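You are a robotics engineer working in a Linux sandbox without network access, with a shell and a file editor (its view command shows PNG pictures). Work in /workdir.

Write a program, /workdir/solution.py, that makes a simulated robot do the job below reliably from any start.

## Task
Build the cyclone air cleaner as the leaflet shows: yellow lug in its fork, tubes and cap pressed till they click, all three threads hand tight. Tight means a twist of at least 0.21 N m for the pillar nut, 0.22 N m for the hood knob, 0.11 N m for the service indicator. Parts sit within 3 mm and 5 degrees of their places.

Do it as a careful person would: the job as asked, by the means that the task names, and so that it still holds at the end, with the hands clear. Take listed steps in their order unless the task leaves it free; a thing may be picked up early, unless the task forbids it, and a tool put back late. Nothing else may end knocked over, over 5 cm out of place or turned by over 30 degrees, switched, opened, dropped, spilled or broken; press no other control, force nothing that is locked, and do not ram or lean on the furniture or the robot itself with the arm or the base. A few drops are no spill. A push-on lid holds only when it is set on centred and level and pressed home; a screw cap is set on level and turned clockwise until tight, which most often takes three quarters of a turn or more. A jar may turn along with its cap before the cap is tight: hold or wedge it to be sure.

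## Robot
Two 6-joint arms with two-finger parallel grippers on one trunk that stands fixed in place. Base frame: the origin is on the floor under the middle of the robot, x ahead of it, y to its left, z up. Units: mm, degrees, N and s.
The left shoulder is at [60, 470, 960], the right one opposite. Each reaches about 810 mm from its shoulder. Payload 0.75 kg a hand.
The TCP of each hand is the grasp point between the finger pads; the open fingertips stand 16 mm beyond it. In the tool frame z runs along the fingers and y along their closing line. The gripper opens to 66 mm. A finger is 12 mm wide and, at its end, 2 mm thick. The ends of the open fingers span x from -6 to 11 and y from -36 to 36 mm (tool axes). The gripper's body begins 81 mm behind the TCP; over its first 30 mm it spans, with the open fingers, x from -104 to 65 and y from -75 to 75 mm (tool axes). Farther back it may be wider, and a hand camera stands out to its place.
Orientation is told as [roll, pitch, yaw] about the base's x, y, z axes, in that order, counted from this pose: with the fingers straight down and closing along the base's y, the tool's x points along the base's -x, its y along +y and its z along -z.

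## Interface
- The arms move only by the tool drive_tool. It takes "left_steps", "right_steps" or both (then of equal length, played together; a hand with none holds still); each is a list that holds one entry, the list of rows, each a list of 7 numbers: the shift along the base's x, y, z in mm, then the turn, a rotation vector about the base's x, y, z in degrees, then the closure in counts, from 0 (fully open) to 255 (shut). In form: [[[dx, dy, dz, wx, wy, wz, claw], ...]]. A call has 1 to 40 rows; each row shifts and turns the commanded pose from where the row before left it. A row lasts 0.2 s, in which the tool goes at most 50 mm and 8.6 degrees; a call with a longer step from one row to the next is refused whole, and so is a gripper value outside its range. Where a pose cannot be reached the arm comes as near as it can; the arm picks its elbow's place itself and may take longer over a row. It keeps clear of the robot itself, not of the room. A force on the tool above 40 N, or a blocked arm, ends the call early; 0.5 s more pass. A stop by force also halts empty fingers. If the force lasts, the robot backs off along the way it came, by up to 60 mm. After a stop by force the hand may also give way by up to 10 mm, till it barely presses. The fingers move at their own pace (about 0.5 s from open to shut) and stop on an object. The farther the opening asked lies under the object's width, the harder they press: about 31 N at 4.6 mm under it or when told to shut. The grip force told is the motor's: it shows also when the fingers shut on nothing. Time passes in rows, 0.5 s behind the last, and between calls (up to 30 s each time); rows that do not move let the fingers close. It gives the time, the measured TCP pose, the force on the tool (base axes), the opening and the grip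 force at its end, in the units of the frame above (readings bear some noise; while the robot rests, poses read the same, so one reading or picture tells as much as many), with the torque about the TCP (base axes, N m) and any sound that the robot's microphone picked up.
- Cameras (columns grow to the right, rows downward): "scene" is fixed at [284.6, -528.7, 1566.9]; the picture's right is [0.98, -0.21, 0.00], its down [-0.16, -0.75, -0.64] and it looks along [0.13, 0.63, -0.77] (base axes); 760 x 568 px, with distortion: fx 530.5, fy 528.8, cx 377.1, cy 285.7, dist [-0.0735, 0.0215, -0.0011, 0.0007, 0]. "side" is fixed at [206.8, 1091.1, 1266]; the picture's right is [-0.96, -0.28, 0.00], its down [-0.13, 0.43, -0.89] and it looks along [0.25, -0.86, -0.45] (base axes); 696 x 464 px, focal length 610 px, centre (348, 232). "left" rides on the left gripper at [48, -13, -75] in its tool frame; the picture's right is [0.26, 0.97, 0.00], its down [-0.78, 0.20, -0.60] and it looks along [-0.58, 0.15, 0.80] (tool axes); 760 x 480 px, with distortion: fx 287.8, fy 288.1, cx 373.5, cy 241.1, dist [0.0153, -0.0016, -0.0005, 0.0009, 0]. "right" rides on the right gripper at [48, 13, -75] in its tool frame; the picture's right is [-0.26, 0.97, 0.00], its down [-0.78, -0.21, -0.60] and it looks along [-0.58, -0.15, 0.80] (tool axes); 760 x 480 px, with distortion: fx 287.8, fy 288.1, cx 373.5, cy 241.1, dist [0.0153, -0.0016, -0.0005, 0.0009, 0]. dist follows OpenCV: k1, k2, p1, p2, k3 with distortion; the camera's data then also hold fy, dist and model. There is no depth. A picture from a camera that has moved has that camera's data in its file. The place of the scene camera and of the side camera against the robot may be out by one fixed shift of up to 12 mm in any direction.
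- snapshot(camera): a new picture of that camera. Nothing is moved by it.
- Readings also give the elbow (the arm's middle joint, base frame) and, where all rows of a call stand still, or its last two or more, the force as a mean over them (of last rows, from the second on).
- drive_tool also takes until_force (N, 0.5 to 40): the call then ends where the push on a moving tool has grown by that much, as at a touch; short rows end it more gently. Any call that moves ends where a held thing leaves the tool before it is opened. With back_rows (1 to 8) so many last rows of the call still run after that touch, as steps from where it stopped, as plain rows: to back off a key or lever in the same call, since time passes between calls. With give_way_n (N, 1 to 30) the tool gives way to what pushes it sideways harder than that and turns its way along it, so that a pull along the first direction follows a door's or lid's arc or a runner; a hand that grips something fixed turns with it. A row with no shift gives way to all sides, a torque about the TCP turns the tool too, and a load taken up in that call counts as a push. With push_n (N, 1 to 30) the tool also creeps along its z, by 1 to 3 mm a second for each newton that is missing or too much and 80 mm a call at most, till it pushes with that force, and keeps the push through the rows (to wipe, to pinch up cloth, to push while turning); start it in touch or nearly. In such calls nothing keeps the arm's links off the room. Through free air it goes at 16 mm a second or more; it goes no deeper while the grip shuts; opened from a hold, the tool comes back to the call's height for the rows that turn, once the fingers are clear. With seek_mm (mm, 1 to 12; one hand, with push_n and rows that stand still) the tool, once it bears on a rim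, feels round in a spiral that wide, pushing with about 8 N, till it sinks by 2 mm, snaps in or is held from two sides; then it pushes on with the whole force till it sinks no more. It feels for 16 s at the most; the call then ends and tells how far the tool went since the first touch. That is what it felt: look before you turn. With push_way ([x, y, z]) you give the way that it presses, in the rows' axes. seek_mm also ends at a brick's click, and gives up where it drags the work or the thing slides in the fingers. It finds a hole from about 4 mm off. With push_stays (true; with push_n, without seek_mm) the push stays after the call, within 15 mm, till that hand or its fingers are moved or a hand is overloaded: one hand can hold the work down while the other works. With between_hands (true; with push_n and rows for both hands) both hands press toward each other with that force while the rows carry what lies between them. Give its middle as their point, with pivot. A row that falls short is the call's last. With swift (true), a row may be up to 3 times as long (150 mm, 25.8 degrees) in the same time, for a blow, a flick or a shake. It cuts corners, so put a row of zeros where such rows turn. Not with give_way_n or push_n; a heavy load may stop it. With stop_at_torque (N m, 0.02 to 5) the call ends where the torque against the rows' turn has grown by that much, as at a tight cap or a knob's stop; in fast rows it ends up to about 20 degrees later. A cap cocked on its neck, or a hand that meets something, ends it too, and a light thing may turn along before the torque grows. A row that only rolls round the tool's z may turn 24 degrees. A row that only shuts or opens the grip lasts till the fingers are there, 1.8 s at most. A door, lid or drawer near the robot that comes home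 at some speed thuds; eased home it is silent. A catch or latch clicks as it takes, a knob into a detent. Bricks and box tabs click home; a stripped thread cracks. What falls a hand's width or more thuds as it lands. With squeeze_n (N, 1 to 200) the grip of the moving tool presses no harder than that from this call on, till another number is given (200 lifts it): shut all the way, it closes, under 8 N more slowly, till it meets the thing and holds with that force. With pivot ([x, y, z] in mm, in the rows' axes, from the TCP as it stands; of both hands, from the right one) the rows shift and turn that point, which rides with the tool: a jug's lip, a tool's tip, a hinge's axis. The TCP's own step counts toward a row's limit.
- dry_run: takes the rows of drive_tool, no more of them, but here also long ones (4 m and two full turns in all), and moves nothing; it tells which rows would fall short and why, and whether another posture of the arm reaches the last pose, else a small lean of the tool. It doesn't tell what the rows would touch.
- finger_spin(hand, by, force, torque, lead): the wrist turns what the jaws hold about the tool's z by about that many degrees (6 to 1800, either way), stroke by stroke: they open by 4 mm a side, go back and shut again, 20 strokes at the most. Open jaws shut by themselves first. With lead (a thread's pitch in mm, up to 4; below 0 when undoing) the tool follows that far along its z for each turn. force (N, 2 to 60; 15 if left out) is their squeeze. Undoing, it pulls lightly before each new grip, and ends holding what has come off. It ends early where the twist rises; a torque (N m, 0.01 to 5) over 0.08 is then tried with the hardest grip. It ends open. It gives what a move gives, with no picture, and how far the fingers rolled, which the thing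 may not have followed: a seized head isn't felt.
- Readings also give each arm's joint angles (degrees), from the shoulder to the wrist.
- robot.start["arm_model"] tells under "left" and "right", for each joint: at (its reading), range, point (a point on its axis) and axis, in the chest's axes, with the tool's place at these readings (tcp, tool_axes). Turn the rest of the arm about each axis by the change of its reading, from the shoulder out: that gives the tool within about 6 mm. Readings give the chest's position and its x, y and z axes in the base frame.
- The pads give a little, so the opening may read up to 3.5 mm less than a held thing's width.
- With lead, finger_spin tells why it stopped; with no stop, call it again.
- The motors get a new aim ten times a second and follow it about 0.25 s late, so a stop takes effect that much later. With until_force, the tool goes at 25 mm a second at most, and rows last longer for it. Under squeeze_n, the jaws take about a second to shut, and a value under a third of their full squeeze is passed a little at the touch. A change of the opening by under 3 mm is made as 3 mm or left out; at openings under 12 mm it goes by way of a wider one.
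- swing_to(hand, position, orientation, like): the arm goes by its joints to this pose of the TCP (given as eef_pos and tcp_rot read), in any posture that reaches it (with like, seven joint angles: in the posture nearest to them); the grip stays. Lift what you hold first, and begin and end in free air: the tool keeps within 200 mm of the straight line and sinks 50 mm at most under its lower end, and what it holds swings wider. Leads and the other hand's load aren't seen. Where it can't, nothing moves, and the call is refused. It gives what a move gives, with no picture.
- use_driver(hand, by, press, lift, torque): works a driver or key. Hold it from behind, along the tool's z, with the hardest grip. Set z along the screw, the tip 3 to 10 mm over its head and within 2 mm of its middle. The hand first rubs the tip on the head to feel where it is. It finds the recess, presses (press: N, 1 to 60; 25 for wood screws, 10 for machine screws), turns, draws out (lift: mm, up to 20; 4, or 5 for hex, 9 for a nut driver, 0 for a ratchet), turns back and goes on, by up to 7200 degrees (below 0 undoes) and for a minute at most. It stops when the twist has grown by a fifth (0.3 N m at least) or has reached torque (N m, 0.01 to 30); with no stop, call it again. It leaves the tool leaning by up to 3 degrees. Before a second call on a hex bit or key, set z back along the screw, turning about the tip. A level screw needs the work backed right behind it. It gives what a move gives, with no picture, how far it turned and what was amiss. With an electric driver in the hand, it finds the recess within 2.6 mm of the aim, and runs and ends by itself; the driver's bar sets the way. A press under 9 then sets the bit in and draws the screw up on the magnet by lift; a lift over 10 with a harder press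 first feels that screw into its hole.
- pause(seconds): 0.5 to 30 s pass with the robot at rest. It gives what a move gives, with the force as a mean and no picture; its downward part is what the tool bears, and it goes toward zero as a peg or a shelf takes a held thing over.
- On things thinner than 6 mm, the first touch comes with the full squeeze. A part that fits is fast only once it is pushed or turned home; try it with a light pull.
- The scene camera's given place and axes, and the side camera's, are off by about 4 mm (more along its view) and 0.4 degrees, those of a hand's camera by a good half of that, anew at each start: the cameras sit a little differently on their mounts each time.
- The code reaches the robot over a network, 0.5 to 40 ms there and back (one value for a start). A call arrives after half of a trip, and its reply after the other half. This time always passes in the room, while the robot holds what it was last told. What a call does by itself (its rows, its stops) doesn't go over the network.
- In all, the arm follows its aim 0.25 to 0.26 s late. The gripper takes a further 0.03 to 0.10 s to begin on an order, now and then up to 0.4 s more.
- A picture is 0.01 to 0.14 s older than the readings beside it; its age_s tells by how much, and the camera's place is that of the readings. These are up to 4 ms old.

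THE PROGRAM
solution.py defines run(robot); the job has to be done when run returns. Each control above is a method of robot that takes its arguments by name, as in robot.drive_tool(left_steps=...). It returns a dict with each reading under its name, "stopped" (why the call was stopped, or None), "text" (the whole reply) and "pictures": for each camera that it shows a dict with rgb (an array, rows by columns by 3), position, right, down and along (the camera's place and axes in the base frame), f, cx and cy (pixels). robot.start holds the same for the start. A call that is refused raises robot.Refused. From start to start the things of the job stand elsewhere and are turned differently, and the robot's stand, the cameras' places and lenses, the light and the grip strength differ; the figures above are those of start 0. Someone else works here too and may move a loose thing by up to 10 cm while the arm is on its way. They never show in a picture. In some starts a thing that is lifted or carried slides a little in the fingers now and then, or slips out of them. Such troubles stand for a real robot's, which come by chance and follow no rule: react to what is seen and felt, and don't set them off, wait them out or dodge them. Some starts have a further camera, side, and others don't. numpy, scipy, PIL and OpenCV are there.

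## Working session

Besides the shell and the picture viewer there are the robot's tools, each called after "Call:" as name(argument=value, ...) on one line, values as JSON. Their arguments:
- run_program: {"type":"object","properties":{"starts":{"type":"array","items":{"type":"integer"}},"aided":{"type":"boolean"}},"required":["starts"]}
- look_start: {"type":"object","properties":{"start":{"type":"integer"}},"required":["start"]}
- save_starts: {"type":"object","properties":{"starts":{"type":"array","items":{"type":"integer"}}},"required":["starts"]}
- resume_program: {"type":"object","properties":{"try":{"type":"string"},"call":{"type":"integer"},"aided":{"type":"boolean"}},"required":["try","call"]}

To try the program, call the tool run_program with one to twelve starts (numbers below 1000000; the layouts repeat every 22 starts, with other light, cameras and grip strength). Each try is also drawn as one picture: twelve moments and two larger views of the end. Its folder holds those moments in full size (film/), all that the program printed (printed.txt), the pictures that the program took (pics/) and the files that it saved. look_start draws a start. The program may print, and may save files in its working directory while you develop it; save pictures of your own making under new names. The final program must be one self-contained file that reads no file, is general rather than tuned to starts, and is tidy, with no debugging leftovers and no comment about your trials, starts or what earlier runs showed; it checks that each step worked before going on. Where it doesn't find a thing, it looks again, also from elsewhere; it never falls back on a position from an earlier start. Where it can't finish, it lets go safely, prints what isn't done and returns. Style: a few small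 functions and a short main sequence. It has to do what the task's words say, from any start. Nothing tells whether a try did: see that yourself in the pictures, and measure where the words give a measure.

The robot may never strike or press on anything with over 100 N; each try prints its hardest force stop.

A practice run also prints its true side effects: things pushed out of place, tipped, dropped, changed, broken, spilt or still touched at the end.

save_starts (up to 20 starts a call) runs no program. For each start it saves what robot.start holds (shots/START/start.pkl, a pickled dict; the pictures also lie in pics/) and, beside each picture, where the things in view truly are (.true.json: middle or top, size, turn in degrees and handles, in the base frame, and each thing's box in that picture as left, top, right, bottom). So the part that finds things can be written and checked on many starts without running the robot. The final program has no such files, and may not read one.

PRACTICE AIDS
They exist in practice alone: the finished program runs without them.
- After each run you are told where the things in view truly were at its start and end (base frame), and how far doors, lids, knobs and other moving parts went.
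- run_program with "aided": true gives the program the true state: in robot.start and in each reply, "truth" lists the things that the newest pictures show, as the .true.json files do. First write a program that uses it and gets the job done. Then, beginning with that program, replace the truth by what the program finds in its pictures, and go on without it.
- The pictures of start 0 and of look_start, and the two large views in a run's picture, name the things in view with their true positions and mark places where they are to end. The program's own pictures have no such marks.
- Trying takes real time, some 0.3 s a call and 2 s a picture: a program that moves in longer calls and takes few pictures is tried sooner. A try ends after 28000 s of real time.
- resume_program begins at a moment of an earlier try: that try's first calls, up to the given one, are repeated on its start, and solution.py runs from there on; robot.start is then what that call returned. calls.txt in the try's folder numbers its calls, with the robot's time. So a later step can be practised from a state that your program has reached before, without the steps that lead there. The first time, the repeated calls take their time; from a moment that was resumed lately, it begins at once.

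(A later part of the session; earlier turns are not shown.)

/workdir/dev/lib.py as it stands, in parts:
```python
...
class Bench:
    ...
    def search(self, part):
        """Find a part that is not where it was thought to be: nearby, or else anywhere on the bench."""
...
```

```bash
cd /workdir/dev; wc -l src/*; cat src/75_handle*
```

```text
   137 src/10_geometry.py
   149 src/20_shapes.py
   186 src/30_vision.py
   178 src/40_arm.py
    86 src/50_calibrate.py
   216 src/55_find.py
   289 src/60_bench.py
   194 src/70_plan.py
   150 src/75_handle.py
   143 src/77_fetch.py
   288 src/80_job.py
  2016 total


# ---------------------------------------------------------------- taking and putting down

def close_on(bench, move):
    """Put the open fingers around a part, off centre if it is cramped, and shut them; tells whether they hold it."""
    arm, part, grip = move.arm, move.part, move.grip
    part.pose = skewed(part, grip, move.skew)
    ways = [(part.pose @ grip @ shift(0, aside, 0), opening(part, grip, move.skew) - less)
            for aside, less in ((0, 0), (-1.5, 0), (1.5, 0), (-3, 0), (3, 0), (0, 5))]
    pose, gap = max(ways, key=lambda way: min(bench.hand_rooms(arm, *way, part).min().round(), 2))
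    arm.grip(gap)
    arm.settle(pose @ shift(0, 0, -26), 2.5)
    if part.kind == "washer":
        arm.settle(shift(3 * UP) @ pose, 1.3, step=10)
        arm.glide(shift(-UP) @ pose)
    else:
        arm.settle(pose, 1.3, step=10)
    arm.grip(0, squeeze_n=HOLDS[part.kind].squeeze)
    off = between(inv(grip), inv(arm.pose) @ part.pose)
    note('  gap', arm.gap, 'grasp off', off)  # DEV
    if not (20 < arm.gap < 52 if move.skew else -6 < arm.gap - grip_width(part, grip) < 3):
        part.misses += (pose,)
        draw_back(arm, opening(part, grip))
        return False
    arm.held, arm.load, arm.taken_at = part, HOLDS[part.kind].weight, pose
    arm.grasp = moved(inv(grip), off * [1, 0, 1, 0, 1, 0])
    return True


def draw_back(arm, gap):
    arm.grip(max(gap, arm.gap + 8))
    arm.held, arm.load = None, 0
    arm.glide(arm.backed_off(arm.pose, 50), 15)
    arm.grip(66)


def let_go(arm):
    arm.held.pose = arm.pose @ arm.grasp
    draw_back(arm, opening(arm.held, inv(arm.grasp)))


def take(bench, move):
    """Have a last look at a part from just over it, and grip it unless it has moved; where that fails, find it anew."""
    arm, part = move.arm, move.part
    pose, hover = skewed(part, move.grip, move.skew) @ move.grip, 35 + part.radius
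    corridor = np.array([arm.backed_off(pose, distance) for distance in np.linspace(hover, 135, 6)])
    if part.kind == "nut" and bench.hand_rooms(arm, corridor, 66, part).min() > 8:
        bench.travel(arm, corridor[-1])
        arm.glide(corridor[0], 15)
    else:
        bench.travel(arm, corridor[0])
    views, others = [arm.look()], bench.others(part)
    seen, *flipped = (fit(guess, views, others, (20, 20, 1, 2, 2, 30))
                      for guess in (rightly_turned(part, views, others), *flips(part)))
    if flipped: note('  flips %.2f' % seen.quality, *['%.2f' % f.quality for f in flipped])  # DEV
    seen = next((other for other in flipped if other.quality > seen.quality + 0.04), seen)
    note('  hover q %.2f' % seen.quality, seen.middle - part.middle, true(part.kind, part.middle))  # DEV
    if seen.quality > 0.15:
        spin = between(part.pose, seen.pose)[3:] @ seen.pose[:3, 2] * (part.kind != "head")
        planned, part.pose = part.pose, seen.pose @ turn("z", -spin)
        if norm(between(planned, part.pose)) > 12:
            return False
        if close_on(bench, move):
            return True
    bench.search(part)
    return False


def seen_held(bench, part, view, guesses):
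    """The best fit of a held part from these guesses; between the pads it can only slide and swing."""
    fits = [fit(guess, [view], bench.others(part), (4, 0.3, 3, 0.3, 8, 0.3), view.tool[:3, :3]) for guess in guesses]
    return max(fits, key=lambda seen: seen.quality, default=Part(part.kind, part.pose))


def check_hand(bench, arm, view):
    """See how the part really sits in the fingers, as it was taken, slid or swung; returns how well it is seen."""
    part, pads = arm.held, view.tool @ shift(PAD)
    part.pose = rightly_turned(Part(part.kind, view.tool @ arm.grasp), [view], bench.others(part)).pose
    tipping = 0.2 if part.kind == "washer" else 8
    firm, slid = (fit(part, [view], bench.others(part), spread, view.tool[:3, :3], reaches) for spread, reaches in (
        ((0.7, 0.2, 0.3, 0.2, 0.5, 0.2), (3, 2, 1, 1)), ((4, 0.3, 3, 0.3, tipping, 0.3), (8, 5, 3, 2, 1, 1))))
    seen, angle = slid if slid.quality > 1.1 * firm.quality + 0.03 else firm, 0
    if seen.quality < 0.24:
        poses = pads @ turn("y", np.arange(-75, 76, 15)) @ inv(pads) @ part.pose
        swung = seen_held(bench, part, view, [Part(part.kind, pose) for pose in poses])
        if swung.quality > max(seen.quality + 0.12, 0.28):
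            seen, angle = swung, norm(between(part.pose, swung.pose)[3:])
            note('  swung %.0f q %.2f' % (angle, swung.quality))  # DEV
    note('in hand q %.2f %.2f' % (firm.quality, slid.quality), *[between(arm.grasp, inv(view.tool) @ s.pose) for s in (firm, slid)], tell(seen), true(part.kind, seen.middle))  # DEV
    if seen.quality > 0.12:
        part.pose, arm.grasp = seen.pose, inv(view.tool) @ seen.pose
    if angle > 20:
        raise Trouble(f"the {part.kind} has swung round in the fingers")
    return seen.quality


def check_way_up(bench, arm, view, quality):
    """Make sure that the held part would not be seen much better the other way up."""
    seen = seen_held(bench, arm.held, view, flips(arm.held))
    if seen.quality: note('  flip in hand %.2f %.2f' % (quality, seen.quality))  # DEV
    if seen.quality > quality + 0.12:
        arm.grasp = inv(view.tool) @ seen.pose
        raise Trouble(f"the {seen.kind} is held the wrong way up")


def way_inland(bench, arm):
    """For a held part near the bench's edge: a free way up and away from that edge, as its first and last tool pose."""
    ways = apply(SPINS[::2], [(45, 0, 50), (70, 0, 50), (95, 0, 50)]).reshape(-1, 3)
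    gains = bench.inland(arm.held.middle + ways).clip(max=140) - bench.inland(arm.held.middle)
    for k in np.argsort(norm(ways, axis=1) / 10 - gains):
        poses = shift(np.linspace(28 * UP, ways[k], 10)) @ arm.pose
        q, costs = strain(arm, poses)
        if gains[k] > 20 and np.isfinite(costs).all() and arm.weariness(q[-1]) < 0.4 and bench.rooms(arm, poses).min() > 7:
            note('  inland', ways[k], 'gain %.0f' % gains[k])  # DEV
            return poses[0], poses[-1]
    return ()


def lift(bench, arm):
    """Lift the held part: off the pillar if it is on it, and so that it is carried over the bench, not along its edge."""
    place = (arm.pose @ arm.grasp - bench.part("canister").pose)[:3, 3]
    if norm(place[:2]) < 25:
        return arm.glide(forward(arm.side, arm.raised(arm.q, max(215 - place[2], 0))), 10)
    for pose in way_inland(bench, arm) or [forward(arm.side, arm.raised(arm.q, 50))]:
        arm.glide(pose, 10)


def bring(bench, arm, pose):
    """Lift the held part, carry it to a little over a pose, and look."""
    lift(bench, arm)
    bench.travel(arm, forward(arm.side, arm.raised(inverse(arm.side, pose @ inv(arm.grasp))[0], 25)))
    view = arm.look()
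    check_way_up(bench, arm, view, check_hand(bench, arm, view))
    return view


def set_down(bench, arm, goal):
    bring(bench, arm, shift(10 * UP) @ goal)
    arm.settle(shift(8 * UP) @ goal @ inv(arm.grasp), 2)
    arm.glide(shift(-UP) @ goal @ inv(arm.grasp), 4)
    note('  down', between(goal, arm.pose @ arm.grasp), arm.force)  # DEV
    let_go(arm)


def park(bench, move):
    """Set a part down where it is easier to take."""
    note('PARK', tell(move.part), move.arm.name, 'cost %.1f lean %.0f skew %d ends %d' % (move.cost, tilt(move.grip @ DOWN), move.skew, abs(move.grip[2, 1]) > .5), move.goal[:3, 3], 'tilt %.0f' % tilt(move.goal))  # DEV
    if take(bench, move):
        set_down(bench, move.arm, move.goal)
```

```bash
cd /workdir; grep -n -E "^#?8(2[0-9]|3[0-9]|4[0-5])\b|#8(2[5-9]|3[0-9]|4[0-5])" runs/057_start122/trace.txt | cut -c1-260 | head -60
```

```text
923:   #825 994s swing l p [510.2 238.4 987.7] F [ 3. -3.  0.] Mz 0.05 gap 65.5  
924:   #827 view 87
929:   #828 998s swing l p [ 508.5  239.6 1042.3] F [-4.  3. -2.] Mz -0.05 gap 65.5  
930:   #829 1001s swing l p [344.5 -56.1 811.7] F [1. 0. 2.] Mz -0.06 gap 65.5  
931:   #831 view 88
934:   #832 1003s drive l 1 [0. 0. 0.] p [344.  -55.9 810.3] F [ 0. -0.  1.] Mz -0.05 gap 38.6  
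935:   #833 1004s drive l 3 [ -9.  -12.9 -24.7] p [333.3 -66.6 781.3] F [-3.  3.  1.] Mz -0.08 gap 38.6  
936:   #834 1006s drive l 3 [ -7.  -15.2 -19.2] p [334.8 -78.1 772.5] F [-5. 13. 12.] Mz 0.05 gap 37.5  
937:   #835 1007s drive l 3 [-1.6  2.3 -4.1] p [335.4 -79.  772.4] F [-3. 10. 13.] Mz 0.05 gap 37.2  
938:   #836 1008s drive l 3 [-2.1  1.6 -3.4] p [335.2 -78.9 772.2] F [-3.  9. 16.] Mz 0.08 gap 37.5  
939:   #837 1009s drive l 3 [ 0.2 -2.7  3.2] p [335.2 -78.9 772.3] F [-5. 12. 13.] Mz 0.17 gap 37.5  
940:   #838 1010s drive l 3 [-1.3  0.1 -2.5] p [335.3 -79.  772.3] F [-2. 12. 14.] Mz 0.05 gap 37.5  
941:   #839 1011s drive l 3 [-1.  -0.2 -1. ] p [335.5 -79.1 772.3] F [-6. 17. 17.] Mz 0.22 gap 37.2  
942:   #840 1012s drive l 1 [0. 0. 0.] p [321.6 -86.2 760.8] F [-1.  4.  6.] Mz 0.06 gap 0.0 {'squeeze_n': 200} 
944:   #841 1013s drive l 1 [0. 0. 0.] p [321.4 -85.4 761.6] F [-2.  3.  6.] Mz 0.19 gap 35.8  {'heard': 'thud, thud'}
945:   #842 1014s drive l 4 [16.6 25.7 57.9] p [335.8 -56.2 800.2] F [ 2. -3. -2.] Mz 0.09 gap 38.1  
946:   #843 1015s drive l 1 [0. 0. 0.] p [334.1 -54.7 799.9] F [ 1. -1. -2.] Mz 0.08 gap 66.1  
947:   #844 1016s swing l p [333.2 -52.7 838.9] F [ 0. -0. -2.] Mz 0.08 gap 66.1  
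948:   #845 1018s swing l p [ 268.9  521.1 1132.9] F [2. 0. 0.] Mz -0.04 gap 66.1  
```

```bash
cd /workdir/dev; cat src/40_arm.py
```

```text
# ---------------------------------------------------------------- arms

def gravity(side, q, load=0.0):
    """Joint torques (N m) from the weight of the arm and of a load (kg)."""
    upper, fore, wrist, tool = links(side, q)
    axes = jacobian(side, q)[3:].T
    joints = np.array([frame[:3, 3] for frame in (upper, upper, fore, wrist, wrist, wrist)])
    masses = ((1, 0.8, joints[1:3].mean(0)), (2, 0.7, joints[2:4].mean(0)),
              (5, 0.9, apply(tool, [-5, 0, -110])[0]), (5, load, tool[:3, 3]))
    return sum((np.arange(6) <= last) * kg * (np.cross(at - joints, -0.00981 * UP) * axes).sum(1)
               for last, kg, at in masses)


class Arm:
    """One arm. `read` is what the motors tell, `q` the true joint angles, `aim` what the motors were told."""

    def __init__(self, robot, name):
        self.robot, self.name = robot, name
        self.side = 1 if name == "right" else -1
        self.error, self.gain = np.zeros(12), np.ones(3)
        self.slack = np.zeros((3, 6))
        self.claw, self.load = 0.0, 0.0
        self.held, self.grasp, self.taken_at, self.heard = None, None, None, ""
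        self.home = inverse(self.side, outward(self.side, (270, -520 * self.side, 1080)))[0]
        self.update(robot.start)
        self.aim = self.read

    @property
    def offset(self):
        return self.error[:6]

    @property
    def mount(self):
        return moved(twist(MOUNTS[self.name]), self.error[6:])

    @property
    def q(self):
        return self.read + self.offset

    @property
    def pose(self):
        return forward(self.side, self.q)

    def update(self, reply):
        told = {key[len(self.name) + 1:]: value for key, value in reply.items() if key.startswith(self.name)}
        rough = np.delete(told["joint angles"], 2)
        tool = shift(told["eef_pos"])
        tool[:3, :3] = Rotation.from_euler("xyz", told["tcp_rot"], degrees=True).as_matrix()
        weight = np.array([1, 1, 1, 2, 2, 2])
        miss = between(forward(self.side, rough), tool @ DOWN) * weight
        slope = jacobian(self.side, rough) * weight[:, None]
        self.read = rough + np.linalg.solve(slope.T @ slope + 4 * np.eye(6), slope.T @ miss)
        self.gap = told["finger_gap"]
        self.force, self.twist = np.array(told.get("mean force", told["wrist_force"])), told["moment"][2]
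        self.reply, self.heard = reply, self.heard + str(reply.get("heard") or "")
        return reply

    def friction(self, q, push=0):
        """Middle and half width of the band within which each joint rests off its aim while the tool pushes down."""
        torque = gravity(self.side, q, self.load - push / 9.81)
        band = abs(torque) * [0, 0.085, 0.05, 0.1, 0.1, 0] + [0.14, 0.12, 0.18, 0.13, 0.18, 0.14]
        return torque * [0, 0.15, 0.135, 0.7, 0.5, 0], band

    def within_reach(self, pose):
        """The pose, drawn in level towards the shoulder as far as the reach demands."""
        wrist = pose[:3, 3] - HAND * pose[:3, 2] - shoulder(self.side)
        excess = norm(wrist[:2]) - np.sqrt(max(REACH ** 2 - wrist[2] ** 2, 0))
        return shift(-max(excess, 0) * unit(wrist * [1, 1, 0])) @ pose

    def backed_off(self, pose, distance):
        return self.within_reach(pose @ shift(0, 0, -distance))

    def raised(self, q, rise):
        lifted = inverse(self.side, self.within_reach(shift(rise * UP) @ forward(self.side, q)))[0]
        return np.clip(q + wrap(lifted - q), JOINT_LOW, JOINT_HIGH)

    def weariness(self, q):
        """From 0 to 1, how near the shoulder's motor is to its limit in holding the arm out."""
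        return ramp(abs(gravity(self.side, q, self.load)[1]), 8.5, 10.4)

    def sweeps(self, start, end):
        """Joint angles on the way of a swing: both with the joints in step, and with a weary shoulder rising late."""
        steps = np.linspace(start, end, int(abs(end - start).max() / 2.5) + 6)
        late, lag = steps.copy(), 2 * self.weariness(start) * ramp(start[1] - end[1], 10, 45)
        late[:, 1] = start[1] + (end - start)[1] * np.linspace(0, 1, len(steps)) ** (1 + lag)
        return np.vstack([steps, late]) if lag else steps

    def swing(self, q):
        """Go by the joints to these true angles, in halves if it is refused; tells whether it went without a bump."""
        aim = q - self.offset - self.friction(q)[0]
        pose = forward(self.side, aim)
        angles = Rotation.from_matrix((pose @ DOWN)[:3, :3]).as_euler("xyz", degrees=True)
        try:
            self.update(self.robot.swing_to(hand=self.name, position=pose[:3, 3].tolist(), orientation=angles.tolist(),
                                            like=np.insert(aim, 2, 0).tolist()))
            self.aim = aim
        except self.robot.Refused as refusal:
            note('refused', self.aim, aim)  # DEV
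            if abs(aim - self.aim).max() < 5:
                raise Trouble(f"the {self.name} arm can't get there") from refusal
            self.swing((self.q + q) / 2)
            self.swing(q)
        self.check_load()
        return "force" not in str(self.reply["stopped"])

    def check_load(self):
        """A part is lost once the fingers have shut further than it is wide; the nut may still hang by its pillar."""
        if self.held and self.gap < (3 if self.held.kind == "nut" else 12):
            lost, self.held, self.load, self.aim = self.held, None, 0, self.read
            lost.pose, lost.quality = self.pose @ self.grasp, 0
            self.grip(66)
            raise Trouble(f"the {lost.kind} slipped out of the fingers")

    def send(self, aims, **options):
        """Drive through a list of joint aims. Where the robot changed the aim by itself, it is set anew."""
        rows = []
        for a, b in itertools.pairwise(forward(self.side, [self.aim, *aims])):
            step = between(a, b)
            only_roll = np.allclose(a[:, 2:], b[:, 2:])
            pieces = int(max(norm(step[:3]) / 48, norm(step[3:]) / (23 if only_roll else 8.3))) + 1
            rows += [[*(step / pieces).tolist(), self.claw]] * pieces
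        for first in range(0, len(rows), 40):
            self.update(self.robot.drive_tool(**{self.name + "_steps": [rows[first:first + 40]]}, **options))
            if self.reply["stopped"] or "out of reach" in self.reply["text"]:
                self.swing(self.q)
                return False
        self.aim = aims[-1]
        return True

    def glide(self, goal, step=30, learn=0.0):
        """Move straight to a pose, leading each joint that has to turn by its friction; learn from what is left over."""
        start, q = self.pose, self.q
        way = between(start, goal)
        count = int(max(norm(way[:3]) / step, norm(way[3:]) / 6, 2)) + 1
        anchor, sense, aims = q, np.zeros(6, int), []
        for i in range(count):
            q = q + wrap(inverse(self.side, moved(start, way * (i + 1) / count), np.sign(q[4]))[0] - q)
            moving = abs(q - anchor) > [0.07, 0.07, 0.1, 0.25, 0.15, 0.4]
            sense, anchor = np.where(moving, np.sign(q - anchor), sense).astype(int), np.where(moving, q, anchor)
            sag, band = self.friction(q)
            aims.append(q - self.offset - sag + sense * band + self.slack[sense, range(6)])
        arrived = self.send(aims)
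        self.slack[sense, range(6)] += learn * arrived * np.clip(q - self.q, -0.5, 0.5) * abs(sense) * ramp(q[2], 25, 65)
        return arrived

    def settle(self, goal, within=1.0, step=30):
        """Glide through free air to a pose and correct until the tool is there; returns how far off it still is."""
        within *= 1 + ramp(inverse(self.side, goal)[0][2], 55, 25)
        for attempt in range(10):
            arrived = self.glide(goal, step, learn=0.2)
            off = norm(between(self.pose, goal) * [1, 1, 0.5, 0.7, 0.7, 0.3])
            if off < within * (1 + attempt / 10) or not arrived or norm(self.force) > 20:
                break
        return off

    def press(self, force):
        """Lean straight down on what lies under the tool, by aiming each joint as far as it will give."""
        aim = self.read - self.friction(self.q, force)[0]
        self.send([*np.linspace(self.aim, aim, 5)[1:], aim, aim])

    def roll(self, angle):
        """Turn the tool about the line between its pads; clockwise from above for a positive angle."""
        turns = turn("z", np.linspace(0, angle, int(abs(angle) / 8.2) + 2)[1:])
        aims = inverse(self.side, forward(self.side, self.aim) @ shift(PAD) @ turns @ shift(-PAD))[0]
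        return self.send(aims)

    def grip(self, gap, **options):
        self.claw = float(np.clip(255 * (1 - gap / 66), 0, 255))
        self.send([self.aim], **options)

    def rest(self, seconds=0.5):
        self.update(self.robot.pause(seconds=seconds))

    def look(self):
        self.rest()
        return View(self, self.robot.snapshot(camera=self.name)["pictures"][self.name])
```

```bash
cd /workdir; sed -n 915,946p runs/057_start122/trace.txt | grep -v "#8" | cut -c1-260; ls runs | wc -l; ls runs/*/trace.txt | wc -l; ls runs/*/trace.txt | sed 's/runs.//; s/_start.*//' | uniq -c | tr '\n' ' '
```

```text
  follow head q 0.59 [-0.3 -0.9  0.3]
SEATED? tube [538.4 287.9 875.5] tilt 0.0 yaw 101.7 q 0.71 [ 0.9  0.8 -0.3 -0.   0.  -0. ] TRUE tube [535.0, 289.0, 877.0] yaw 12.0 tilt 0
=== STEP tube 827 cpu 171
FETCH tube [326.5 -93.2 752.2] tilt 90.0 yaw 60.9 q 0.35 cost 14.4 lean 52
  flips 0.49 0.26 0.26
  hover q 0.49 [ 1.  -1.1  0.8] TRUE tube [325.0, -93.0, 753.0] yaw -38.0 tilt 90
  gap 0.0 grasp off [ 5.   3.7 -6.1  0.   0.1 -0.5]
189
137
      1 011       1 012       1 013       1 014       3 015       1 016       1 017       1 018       1 019       1 020       1 021       1 022       1 023       1 024       1 025       1 026       1 027       1 028       1 029       1 030       1 031       1 032       3 033       1 034       4 035       1 036       1 037       1 038       1 039       1 040       1 041       1 042       1 043       6 044      12 045       1 046      12 047      12 048      12 049      12 050      12 052       4 054       1 055       1 056      12 057 
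```

```bash
cd /workdir; cat > dev/t_block.py <<'E'
import re,glob,numpy as np
rows=[]
for f in sorted(glob.glob('runs/0[45][0-9]_*/trace.txt')):
    L=open(f).read().splitlines()
    for i,l in enumerate(L):
        if 'grasp off' in l:
            try:
                a,b=L[i-2],L[i-1]
                g=lambda s,k:np.array([float(x) for x in re.search(k+r' \[([^\]]*)\]',s).group(1).split()])
                pa,pb,F=g(a,' p'),g(b,' p'),g(a,' F')
                off=g(l,'grasp off'); gap=float(l.split()[1])
                n=0
                while 'drive' in L[i-2-n] and not re.search(r'drive . 1 ',L[i-2-n]): n+=1
                k=i
                while not re.match(r'(FETCH|PARK|RE)',L[k]): k-=1
                rows.append((f[5:17],L[k][:18],np.linalg.norm(pb-pa),np.linalg.norm(F),np.linalg.norm(off[:3]),gap,n,off))
            except Exception as e: pass
print(len(rows))
for c,nm in((2,'jump'),(3,'force'),(4,'off')):
    print(nm,np.percentile([r[c] for r in rows],[50,90,97,99,100]).round(1))
for r in rows:
    if r[2]>3 or r[3]>11 or r[4]>3 or r[5]<3: print(r[0],r[1],'jump %.1f F %.0f off %.1f gap %.1f n %d'%r[2:7],r[7][:3])
E
python dev/t_block.py
```

```text
2496
jump [ 0.8  1.9  2.6  4.2 19.6]
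force [ 2.4  6.   8.2 14.8 38. ]
off [ 1.2  2.5  3.6  5.4 74.6]
041_start1/t FETCH nut [351.4 2 jump 0.8 F 18 off 0.6 gap 29.4 n 2 [ 0.3  0.3 -0.4]
044_start3/t PARK nut [440.2 -4 jump 2.2 F 1 off 3.5 gap 29.0 n 4 [ 2.2 -1.6 -2.2]
044_start3/t FETCH nut [424.  6 jump 0.4 F 13 off 0.9 gap 29.0 n 2 [-0.3  0.4 -0.7]
044_start3/t FETCH tube [507.4  jump 2.3 F 0 off 3.6 gap 24.1 n 2 [-0.2  1.6 -3.2]
044_start3/t PARK tube [580.7 - jump 1.6 F 6 off 3.3 gap 26.1 n 2 [1.3 3.  0.4]
044_start8/t FETCH washer [340. jump 3.0 F 8 off 2.0 gap 27.3 n 3 [-1.   1.7  0.3]
044_start8/t FETCH tube [503.6  jump 0.7 F 6 off 4.0 gap 24.2 n 5 [ 2.  -3.3  0.9]
044_start8/t FETCH knob [364.   jump 1.4 F 2 off 3.2 gap 34.9 n 2 [-0.9 -1.2 -2.8]
045_start10/ FETCH tube [319.5  jump 1.9 F 3 off 3.2 gap 23.9 n 2 [ 2.9 -1.3 -0.3]
045_start10/ FETCH tube [521.3  jump 1.9 F 2 off 3.4 gap 24.1 n 2 [ 3.3 -0.7 -0. ]
045_start11/ PARK cap [ 599.9 - jump 2.3 F 6 off 3.4 gap 46.9 n 2 [ 3.2 -0.9  0.9]
045_start11/ FETCH cap [352.4   jump 4.0 F 32 off 3.1 gap 47.6 n 5 [ 0.1 -3.   0.8]
045_start11/ FETCH washer [352. jump 6.6 F 7 off 6.7 gap 26.9 n 4 [ 1.   6.6 -0.1]
045_start11/ FETCH tube [284.   jump 1.7 F 7 off 3.9 gap 25.2 n 4 [-1.  -3.7  0.5]
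045_start12/ PARK nut [ 447.6 - jump 0.1 F 12 off 2.7 gap 29.0 n 10 [2.  0.2 1.8]
045_start12/ FETCH tube [326.   jump 4.2 F 20 off 12.6 gap 24.1 n 11 [  1.6 -11.3   5.4]
045_start12/ FETCH tube [414.6  jump 1.6 F 2 off 3.4 gap 24.1 n 5 [3.3 0.4 0.9]
045_start13/ FETCH head [640.9  jump 0.6 F 7 off 2.6 gap 0.0 n 4 [ 1.4  0.6 -2.1]
045_start13/ FETCH head [685.3  jump 2.1 F 5 off 3.1 gap 23.8 n 2 [-2.5  1.8 -0.4]
045_start14/ PARK nut [496.7 -1 jump 1.2 F 5 off 3.2 gap 29.5 n 2 [-1.5 -2.6  1.1]
045_start17/ FETCH washer [ 339 jump 1.7 F 3 off 5.0 gap 27.7 n 3 [-3.1 -0.8 -3.9]
045_start2/t PARK knob [ 513.1  jump 3.5 F 1 off 2.5 gap 34.4 n 3 [-1.1  1.4  1.7]
045_start6/t PARK nut [441.6  5 jump 4.8 F 18 off 7.8 gap 29.1 n 11 [-5.4 -3.2  4.7]
045_start6/t FETCH tube [270.2  jump 1.3 F 14 off 2.2 gap 24.1 n 3 [-0.1 -2.2  0.1]
045_start6/t PARK hood [546.8 - jump 2.0 F 2 off 3.1 gap 35.0 n 4 [3.  0.5 0.6]
045_start6/t FETCH knob [340.1  jump 2.7 F 1 off 3.9 gap 33.4 n 3 [ 3.7 -0.4  1. ]
045_start7/t PARK safety elemen jump 1.3 F 1 off 1.3 gap 0.0 n 2 [-0.3  0.3 -1.2]
045_start7/t PARK cap [ 635.8 - jump 2.4 F 5 off 3.5 gap 47.9 n 2 [ 3.4  0.8 -0. ]
045_start7/t FETCH cap [413.1   jump 2.3 F 10 off 3.0 gap 47.5 n 2 [ 0.1 -3.  -0. ]
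045_start7/t PARK nut [346.9  4 jump 6.8 F 31 off 3.8 gap 29.6 n 11 [ 3.1 -0.4 -2.1]
045_start7/t FETCH tube [488.4  jump 0.1 F 38 off 23.4 gap 0.4 n 11 [ 8.6 -3.2 21.5]
045_start7/t FETCH tube [382.2  jump 0.9 F 3 off 0.9 gap 0.0 n 10 [0.2 0.3 0.8]
045_start7/t FETCH tube [450.7  jump 3.4 F 2 off 3.1 gap 24.3 n 8 [ 0.5 -0.3  3. ]
045_start9/t PARK cap [ 557.2 - jump 3.5 F 5 off 3.1 gap 47.6 n 2 [ 3.   0.6 -0.2]
045_start9/t FETCH cap [363.4   jump 0.5 F 5 off 3.0 gap 46.2 n 2 [0.1 3.  0.5]
045_start9/t FETCH tube [431.4  jump 1.1 F 4 off 3.4 gap 25.9 n 2 [ 0.7 -3.1 -1.1]
047_start10/ FETCH washer [376. jump 2.3 F 17 off 1.5 gap 27.9 n 3 [ 0.3 -1.3  0.7]
047_start16/ FETCH washer [ 427 jump 1.1 F 5 off 3.7 gap 25.9 n 3 [-3.4  1.  -1. ]
047_start16/ FETCH tube [359.6  jump 1.3 F 15 off 1.7 gap 25.9 n 2 [ 0.5 -1.3  0.9]
047_start16/ FETCH knob [415.1  jump 0.7 F 2 off 3.0 gap 34.6 n 4 [-0.1  2.  -2.3]
047_start18/ PARK washer [ 432. jump 0.4 F 11 off 1.3 gap 28.8 n 4 [ 0.5 -0.6  1.1]
047_start18/ PARK tube [590.7 4 jump 4.1 F 3 off 3.7 gap 24.0 n 13 [ 0.8 -2.2  2.9]
047_start20/ FETCH knob [284.   jump 2.1 F 1 off 3.6 gap 35.0 n 2 [-0.4 -1.9 -3. ]
047_start21/ PARK washer [ 400. jump 4.8 F 12 off 4.6 gap 26.2 n 3 [-0.5 -4.5  1. ]
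047_start21/ FETCH washer [436. jump 3.4 F 5 off 4.1 gap 27.6 n 3 [ 2.3  3.3 -0.8]
047_start21/ FETCH knob [352.   jump 3.2 F 3 off 3.0 gap 34.6 n 3 [2.5 0.6 1.6]
047_start25/ FETCH cap [411.4 1 jump 1.3 F 3 off 0.6 gap 0.0 n 2 [-0.1  0.5  0.4]
047_start33/ PARK nut [ 450.4 - jump 8.8 F 35 off 4.0 gap 29.0 n 11 [-0.7 -3.9 -0.4]
047_start33/ FETCH knob [285.2  jump 0.6 F 2 off 3.8 gap 34.4 n 2 [0.1 3.6 1.2]
047_start36/ PARK washer [ 387. jump 6.6 F 7 off 7.0 gap 26.9 n 3 [-0.7 -7.   0.2]
047_start7/t PARK safety elemen jump 3.6 F 1 off 3.3 gap 0.0 n 2 [-2.6  0.2 -2.1]
047_start7/t FETCH washer [412. jump 4.1 F 6 off 3.6 gap 27.7 n 3 [1.5 3.3 0.3]
047_start7/t PARK nut [346.7  4 jump 4.4 F 29 off 1.1 gap 29.6 n 11 [ 0.9  0.3 -0.5]
048_start22/ PARK washer [ 394. jump 1.6 F 3 off 3.1 gap 27.7 n 3 [-0.8 -0.6 -2.9]
048_start24/ FETCH washer [ 390 jump 1.3 F 2 off 3.9 gap 28.7 n 3 [-2.  -0.4 -3.3]
048_start24/ FETCH tube [334.1  jump 0.2 F 2 off 3.0 gap 25.1 n 3 [0.4 2.9 0.7]
048_start24/ FETCH knob [384.2  jump 0.6 F 1 off 3.3 gap 34.2 n 2 [ 0.1  3.2 -0.8]
048_start26/ FETCH cap [376.3   jump 0.7 F 1 off 3.2 gap 47.5 n 2 [ 0.2 -3.2  0.4]
048_start26/ FETCH hood [417.5  jump 1.7 F 6 off 3.1 gap 34.6 n 2 [ 3.  -0.7  0.6]
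048_start26/ FETCH knob [475.2  jump 2.8 F 2 off 4.1 gap 33.8 n 5 [ 2.8 -0.5  3. ]
048_start27/ FETCH washer [508. jump 1.5 F 3 off 3.1 gap 27.4 n 3 [ 2.6  1.1 -1.2]
048_start28/ PARK nut [441.6  5 jump 2.4 F 3 off 5.2 gap 29.2 n 6 [2.5 4.1 1.9]
048_start28/ FETCH washer [ 330 jump 1.6 F 6 off 3.5 gap 29.3 n 3 [ 2.8 -0.4 -2. ]
048_start28/ FETCH tube [531.6  jump 1.8 F 2 off 3.1 gap 24.0 n 2 [-0.6 -0.1 -3. ]
048_start30/ PARK knob [ 600.4  jump 2.1 F 3 off 3.3 gap 35.0 n 2 [ 2.2 -2.4  0.6]
048_start34/ FETCH washer [ 384 jump 3.1 F 1 off 3.0 gap 27.7 n 3 [ 2.6  1.2 -0.8]
048_start34/ FETCH tube [326.5  jump 5.3 F 16 off 4.8 gap 23.9 n 11 [ 3.7 -2.7  1.3]
048_start34/ PARK tube [ 373.2  jump 1.0 F 1 off 1.0 gap 0.0 n 2 [ 0.6  0.7 -0.3]
048_start34/ FETCH tube [376.1  jump 12.1 F 2 off 12.3 gap 8.7 n 5 [  1.9 -12.1  -0.9]
048_start34/ FETCH tube [470.   jump 1.3 F 2 off 3.2 gap 0.0 n 4 [ 1.1 -1.8  2.4]
048_start34/ FETCH tube [376.5  jump 2.1 F 4 off 3.3 gap 23.9 n 3 [-1.4  2.9 -0.8]
048_start34/ FETCH tube [443.6  jump 17.9 F 11 off 9.4 gap 0.0 n 12 [-8.2  2.  -4.2]
048_start34/ PARK tube [ 445.7  jump 1.0 F 2 off 2.5 gap 0.0 n 2 [ 0.3 -0.8 -2.4]
048_start34/ FETCH tube [375.8  jump 2.6 F 14 off 7.3 gap 0.0 n 13 [-2.   6.2  3.4]
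048_start34/ FETCH tube [384.1  jump 8.8 F 2 off 9.4 gap 0.0 n 7 [ 6.2  7.  -0.5]
048_start34/ PARK tube [529.  2 jump 4.0 F 3 off 5.0 gap 20.1 n 6 [4.3 2.5 0.7]
048_start34/ FETCH tube [375.4  jump 5.7 F 4 off 5.1 gap 18.6 n 4 [-0.6  5.   0.9]
048_start34/ FETCH tube [566.1  jump 4.0 F 15 off 6.1 gap 24.3 n 12 [-4.8  0.6  3.7]
048_start35/ FETCH washer [ 378 jump 3.0 F 2 off 3.1 gap 28.6 n 3 [-2.   0.3 -2.4]
048_start39/ FETCH head [603.   jump 0.1 F 4 off 1.7 gap 0.0 n 3 [-0.5  0.5 -1.5]
048_start39/ FETCH hood [371.2  jump 2.5 F 6 off 3.1 gap 35.0 n 2 [ 2.9 -0.1 -1.2]
048_start40/ FETCH cap [424.2   jump 2.1 F 4 off 3.4 gap 47.1 n 2 [3.3 0.4 0.7]
048_start40/ PARK washer [ 433. jump 1.3 F 12 off 2.0 gap 28.9 n 3 [ 0.8 -1.4  1.2]
048_start40/ FETCH washer [412. jump 2.3 F 7 off 3.1 gap 27.0 n 3 [-0.   3.1  0.3]
048_start40/ FETCH knob [400.9  jump 4.3 F 2 off 2.5 gap 33.8 n 5 [0.3 1.1 2.2]
048_start47/ PARK cap [ 656.3 - jump 1.3 F 5 off 3.8 gap 47.8 n 2 [0.5 3.7 0.4]
048_start47/ FETCH washer [442. jump 4.1 F 6 off 5.4 gap 28.1 n 3 [ 1.6 -5.2 -0. ]
048_start47/ PARK tube [580.4 - jump 3.6 F 2 off 4.2 gap 24.2 n 4 [4.  0.4 1.1]
049_start49/ FETCH tube [506.6  jump 2.8 F 2 off 3.3 gap 24.1 n 2 [2.4 2.3 0.1]
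049_start50/ PARK nut [441.8  5 jump 2.4 F 8 off 5.0 gap 30.6 n 2 [0.8 4.6 1.8]
049_start51/ FETCH washer [412. jump 6.0 F 10 off 6.0 gap 26.2 n 3 [-0.5  6.   0.4]
049_start51/ PARK nut [347.3  4 jump 0.2 F 0 off 6.8 gap 29.4 n 0 [-1.3  2.7  6.1]
049_start52/ FETCH washer [352. jump 3.8 F 7 off 3.8 gap 27.9 n 4 [-0.6 -3.7 -0.6]
049_start53/ FETCH washer [ 328 jump 4.0 F 1 off 5.3 gap 28.9 n 3 [-3.   0.3 -4.3]
049_start53/ PARK nut [ 443.6 - jump 3.7 F 1 off 5.4 gap 29.2 n 2 [-1.1 -5.3 -0. ]
049_start53/ PARK nut [437.6  6 jump 1.5 F 15 off 2.7 gap 29.3 n 3 [0.8 1.1 2.3]
049_start53/ PARK hood [561.  - jump 1.8 F 6 off 3.2 gap 35.0 n 2 [ 3.2 -0.   0.3]
049_start54/ PARK cap [ 651.4 - jump 3.3 F 5 off 2.7 gap 47.8 n 2 [ 1.5 -2.2  0. ]
049_start55/ FETCH washer [352. jump 2.7 F 5 off 3.1 gap 28.3 n 3 [ 0.1 -3.1 -0.2]
049_start56/ PARK nut [ 447.8 - jump 2.0 F 16 off 4.8 gap 28.7 n 11 [ 3.8 -0.2  2.9]
049_start56/ FETCH tube [326.4  jump 7.2 F 24 off 3.8 gap 24.0 n 11 [ 2.3 -1.3  2.8]
049_start57/ FETCH washer [ 378 jump 1.9 F 6 off 3.1 gap 27.6 n 3 [ 2.9 -0.2 -1.2]
049_start58/ FETCH indicator [3 jump 2.4 F 3 off 3.2 gap 25.2 n 2 [ 1.2 -2.9 -0.3]
049_start58/ PARK washer [ 388. jump 6.0 F 15 off 5.8 gap 28.5 n 3 [ 0.2 -5.8  0.3]
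049_start58/ FETCH head [649.4  jump 1.3 F 1 off 3.1 gap 23.8 n 2 [-0.1  0.1 -3.1]
049_start65/ PARK tube [685.8 1 jump 0.3 F 3 off 3.2 gap 49.7 n 5 [ 2.2 -2.3  0.1]
049_start65/ PARK tube [688.1 1 jump 0.5 F 8 off 3.0 gap 41.5 n 2 [0.8 2.9 0.1]
049_start65/ PARK washer [ 401. jump 3.1 F 8 off 3.5 gap 26.4 n 3 [ 0.7 -2.9  1.8]
050_start60/ PARK tube [359.  3 jump 1.4 F 15 off 1.3 gap 24.8 n 2 [-0.2  1.2  0.4]
050_start60/ PARK tube [ 572.6  jump 1.1 F 19 off 18.6 gap 24.4 n 11 [-11.5 -12.9   7. ]
050_start60/ PARK tube [ 620.7  jump 1.1 F 22 off 3.1 gap 24.6 n 4 [-1.8 -2.4  0.9]
050_start61/ FETCH washer [376. jump 1.6 F 4 off 3.2 gap 26.4 n 4 [ 2.4 -1.9 -0.9]
050_start62/ FETCH washer [411. jump 3.3 F 8 off 4.9 gap 28.4 n 3 [0.9 4.7 1. ]
050_start62/ FETCH head [603.9  jump 2.2 F 2 off 3.2 gap 25.0 n 3 [0.1 2.4 2.1]
050_start63/ FETCH washer [340. jump 4.8 F 8 off 5.2 gap 28.0 n 3 [ 0.7  5.  -1.1]
050_start63/ FETCH head [558.8  jump 1.3 F 1 off 1.3 gap 0.0 n 2 [-1.1  0.  -0.6]
050_start64/ PARK cap [ 482.  - jump 5.2 F 16 off 1.9 gap 0.0 n 11 [-1.8 -0.6 -0.3]
050_start64/ FETCH cap [353.  1 jump 1.5 F 22 off 13.3 gap 46.7 n 4 [ 3.2  7.  10.9]
050_start64/ FETCH washer [ 337 jump 0.5 F 5 off 6.0 gap 27.5 n 4 [-4.1 -0.3 -4.4]
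050_start64/ FETCH washer [375. jump 5.0 F 12 off 5.4 gap 26.3 n 5 [ 2.1 -4.9 -0.8]
050_start64/ PARK nut [358.   7 jump 3.4 F 2 off 2.4 gap 29.5 n 6 [-1.2 -1.1  1.8]
050_start64/ FETCH tube [460.3  jump 1.8 F 6 off 4.0 gap 24.2 n 2 [ 2.3 -3.3  0.2]
050_start68/ PARK nut [ 339.8 - jump 0.7 F 5 off 3.4 gap 29.3 n 2 [1.7 2.9 0. ]
050_start68/ PARK nut [545.7 30 jump 0.2 F 1 off 74.6 gap 0.0 n 0 [ 8.1 -9.8 73.5]
050_start68/ PARK nut [487.6 30 jump 1.6 F 13 off 3.2 gap 26.6 n 11 [-2.4 -1.3  1.7]
050_start68/ PARK nut [549.2 30 jump 7.0 F 25 off 20.8 gap 27.0 n 11 [10.2  2.1 18. ]
050_start69/ FETCH washer [442. jump 2.6 F 5 off 3.8 gap 28.0 n 3 [ 0.8 -3.7 -0.2]
050_start70/ FETCH tube [509.   jump 4.0 F 1 off 2.8 gap 24.1 n 3 [ 0.9 -0.3  2.6]
050_start70/ PARK knob [418.4   jump 1.8 F 5 off 3.0 gap 34.3 n 2 [ 2.1 -2.2  0.1]
050_start76/ PARK washer [ 404. jump 6.4 F 9 off 6.0 gap 26.4 n 4 [-0.9  5.9  0.6]
050_start87/ FETCH washer [399. jump 3.6 F 9 off 3.6 gap 28.6 n 4 [-0.4  3.5  0.7]
052_start106 PARK washer [ 433. jump 1.3 F 15 off 1.9 gap 28.9 n 3 [0.9 0.5 1.6]
052_start106 FETCH washer [412. jump 3.1 F 9 off 3.4 gap 25.9 n 3 [1.4 3.1 0.5]
052_start106 PARK nut [ 532.6 - jump 0.1 F 11 off 3.3 gap 28.9 n 11 [2.1 0.5 2.5]
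052_start106 FETCH tube [411.4  jump 1.9 F 3 off 3.2 gap 24.0 n 2 [1.7 2.6 0.9]
052_start112 FETCH main element jump 2.0 F 2 off 1.2 gap 0.0 n 2 [-0.5  0.1 -1.1]
052_start112 FETCH washer [ 391 jump 2.9 F 5 off 3.8 gap 27.9 n 3 [ 3.6 -0.3 -1.2]
052_start112 FETCH washer [529. jump 2.7 F 10 off 3.4 gap 28.1 n 4 [0.  3.4 0.4]
052_start112 PARK nut [ 339.1 - jump 0.5 F 5 off 3.7 gap 29.1 n 2 [1.  3.5 0.8]
052_start113 FETCH washer [442. jump 3.0 F 5 off 3.4 gap 28.1 n 3 [ 1.3 -3.1  0.3]
052_start114 FETCH hood [417.8  jump 2.2 F 5 off 3.1 gap 34.5 n 2 [ 2.5 -0.8 -1.6]
052_start116 PARK nut [441.9  5 jump 2.3 F 9 off 5.4 gap 29.0 n 3 [ 0.4 -3.6  4. ]
052_start116 FETCH tube [374.7  jump 1.1 F 12 off 3.3 gap 24.2 n 2 [ 1.1 -3.1 -0. ]
052_start117 FETCH washer [411. jump 3.3 F 5 off 3.6 gap 28.3 n 4 [0.1 3.6 0.2]
052_start117 PARK nut [347.1  4 jump 2.2 F 22 off 3.3 gap 28.9 n 2 [-0.6 -1.9  2.6]
052_start118 FETCH tube [362.4  jump 0.2 F 5 off 4.1 gap 23.9 n 4 [ 0.2 -4.1  0.2]
052_start119 PARK cap [ 557.2 - jump 2.3 F 4 off 3.0 gap 47.5 n 2 [2.4 1.7 0.7]
052_start119 FETCH washer [ 365 jump 4.8 F 7 off 6.1 gap 28.1 n 9 [ 0.5 -5.5 -2.5]
052_start119 FETCH washer [362. jump 0.1 F 12 off 2.6 gap 42.1 n 6 [-0.2 -1.5 -2.1]
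052_start119 FETCH washer [362. jump 3.8 F 7 off 3.9 gap 28.4 n 4 [ 0.7  3.8 -0.6]
052_start119 PARK nut [ 443.9 - jump 6.5 F 21 off 11.6 gap 27.0 n 6 [ 1.6 -5.7 10. ]
052_start119 PARK nut [ 451.4 - jump 1.4 F 3 off 3.4 gap 29.2 n 4 [ 0.4 -3.4  0.4]
052_start120 FETCH washer [374. jump 3.5 F 8 off 3.6 gap 26.9 n 3 [ 1.6 -3.2 -0.6]
052_start121 PARK nut [ 450.3 - jump 0.4 F 6 off 3.9 gap 29.0 n 2 [0.  3.9 0.4]
052_start68/ PARK nut [ 339.2 - jump 0.8 F 5 off 3.8 gap 29.3 n 2 [0.3 3.8 0.4]
054_start135 FETCH washer [442. jump 1.9 F 8 off 4.0 gap 27.8 n 3 [ 3.4 -2.  -0.7]
054_start136 PARK hood [616.4 - jump 2.5 F 2 off 3.0 gap 32.6 n 3 [ 2.8 -0.4  1.1]
054_start137 FETCH cap [508.5   jump 2.1 F 8 off 3.4 gap 46.9 n 2 [ 3.3  0.4 -0.5]
054_start138 PARK nut [441.5  5 jump 2.5 F 7 off 6.2 gap 29.2 n 7 [ 0.2 -4.2  4.6]
057_start122 PARK nut [ 448.  - jump 0.1 F 15 off 4.4 gap 28.8 n 11 [3.4 0.6 2.8]
057_start122 FETCH tube [326.5  jump 19.4 F 25 off 8.7 gap 0.0 n 7 [ 5.   3.7 -6.1]
057_start123 PARK hood [592.9 - jump 2.4 F 5 off 3.0 gap 35.1 n 2 [ 2.7 -1.4 -0. ]
057_start124 FETCH cap [352.4   jump 2.5 F 5 off 3.2 gap 47.1 n 2 [-0.4  3.  -0.9]
057_start124 PARK washer [ 387. jump 2.7 F 6 off 3.3 gap 27.3 n 3 [ 0.6 -3.2 -0.2]
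057_start124 FETCH washer [351. jump 3.8 F 9 off 4.1 gap 28.2 n 3 [-1.  4. -0.]
057_start125 FETCH washer [413. jump 3.3 F 8 off 3.0 gap 29.4 n 3 [-0.   2.9  0.6]
057_start125 PARK tube [ 611.9  jump 3.6 F 1 off 3.2 gap 24.0 n 2 [ 0.5 -1.1 -3. ]
057_start126 FETCH washer [ 427 jump 2.4 F 8 off 4.4 gap 25.7 n 3 [-4.2 -0.3 -1.1]
057_start128 FETCH indicator [4 jump 3.3 F 4 off 4.1 gap 25.1 n 2 [3.7 1.8 0.2]
057_start128 FETCH washer [413. jump 2.6 F 7 off 3.7 gap 27.6 n 3 [1.  3.5 0.4]
057_start128 PARK nut [ 533.2 - jump 0.1 F 12 off 4.6 gap 28.9 n 11 [ 3.7 -0.1  2.8]
057_start129 FETCH washer [460. jump 1.2 F 3 off 3.3 gap 28.6 n 3 [ 2.3 -2.1 -1.1]
057_start137 PARK hood [ 622.3  jump 1.4 F 5 off 0.9 gap 0.0 n 2 [ 0.7  0.3 -0.4]
057_start137 FETCH knob [388.3  jump 2.2 F 4 off 3.1 gap 33.4 n 2 [ 3.1  0.4 -0.2]
057_start140 PARK indicator [33 jump 0.8 F 3 off 4.5 gap 45.8 n 2 [ 0.  -4.5  0.1]
057_start140 FETCH tube [503.5  jump 0.8 F 1 off 3.5 gap 25.1 n 5 [2.8 0.3 2. ]
057_start144 PARK nut [ 447.9 - jump 0.1 F 17 off 4.7 gap 28.9 n 11 [3.6 0.9 2.9]
057_start144 FETCH tube [326.5  jump 19.6 F 21 off 8.0 gap 0.0 n 6 [ 1.3  5.9 -5.2]
057_start144 FETCH tube [416.9  jump 2.7 F 2 off 4.2 gap 24.2 n 6 [ 3.4 -1.8  1.8]
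```

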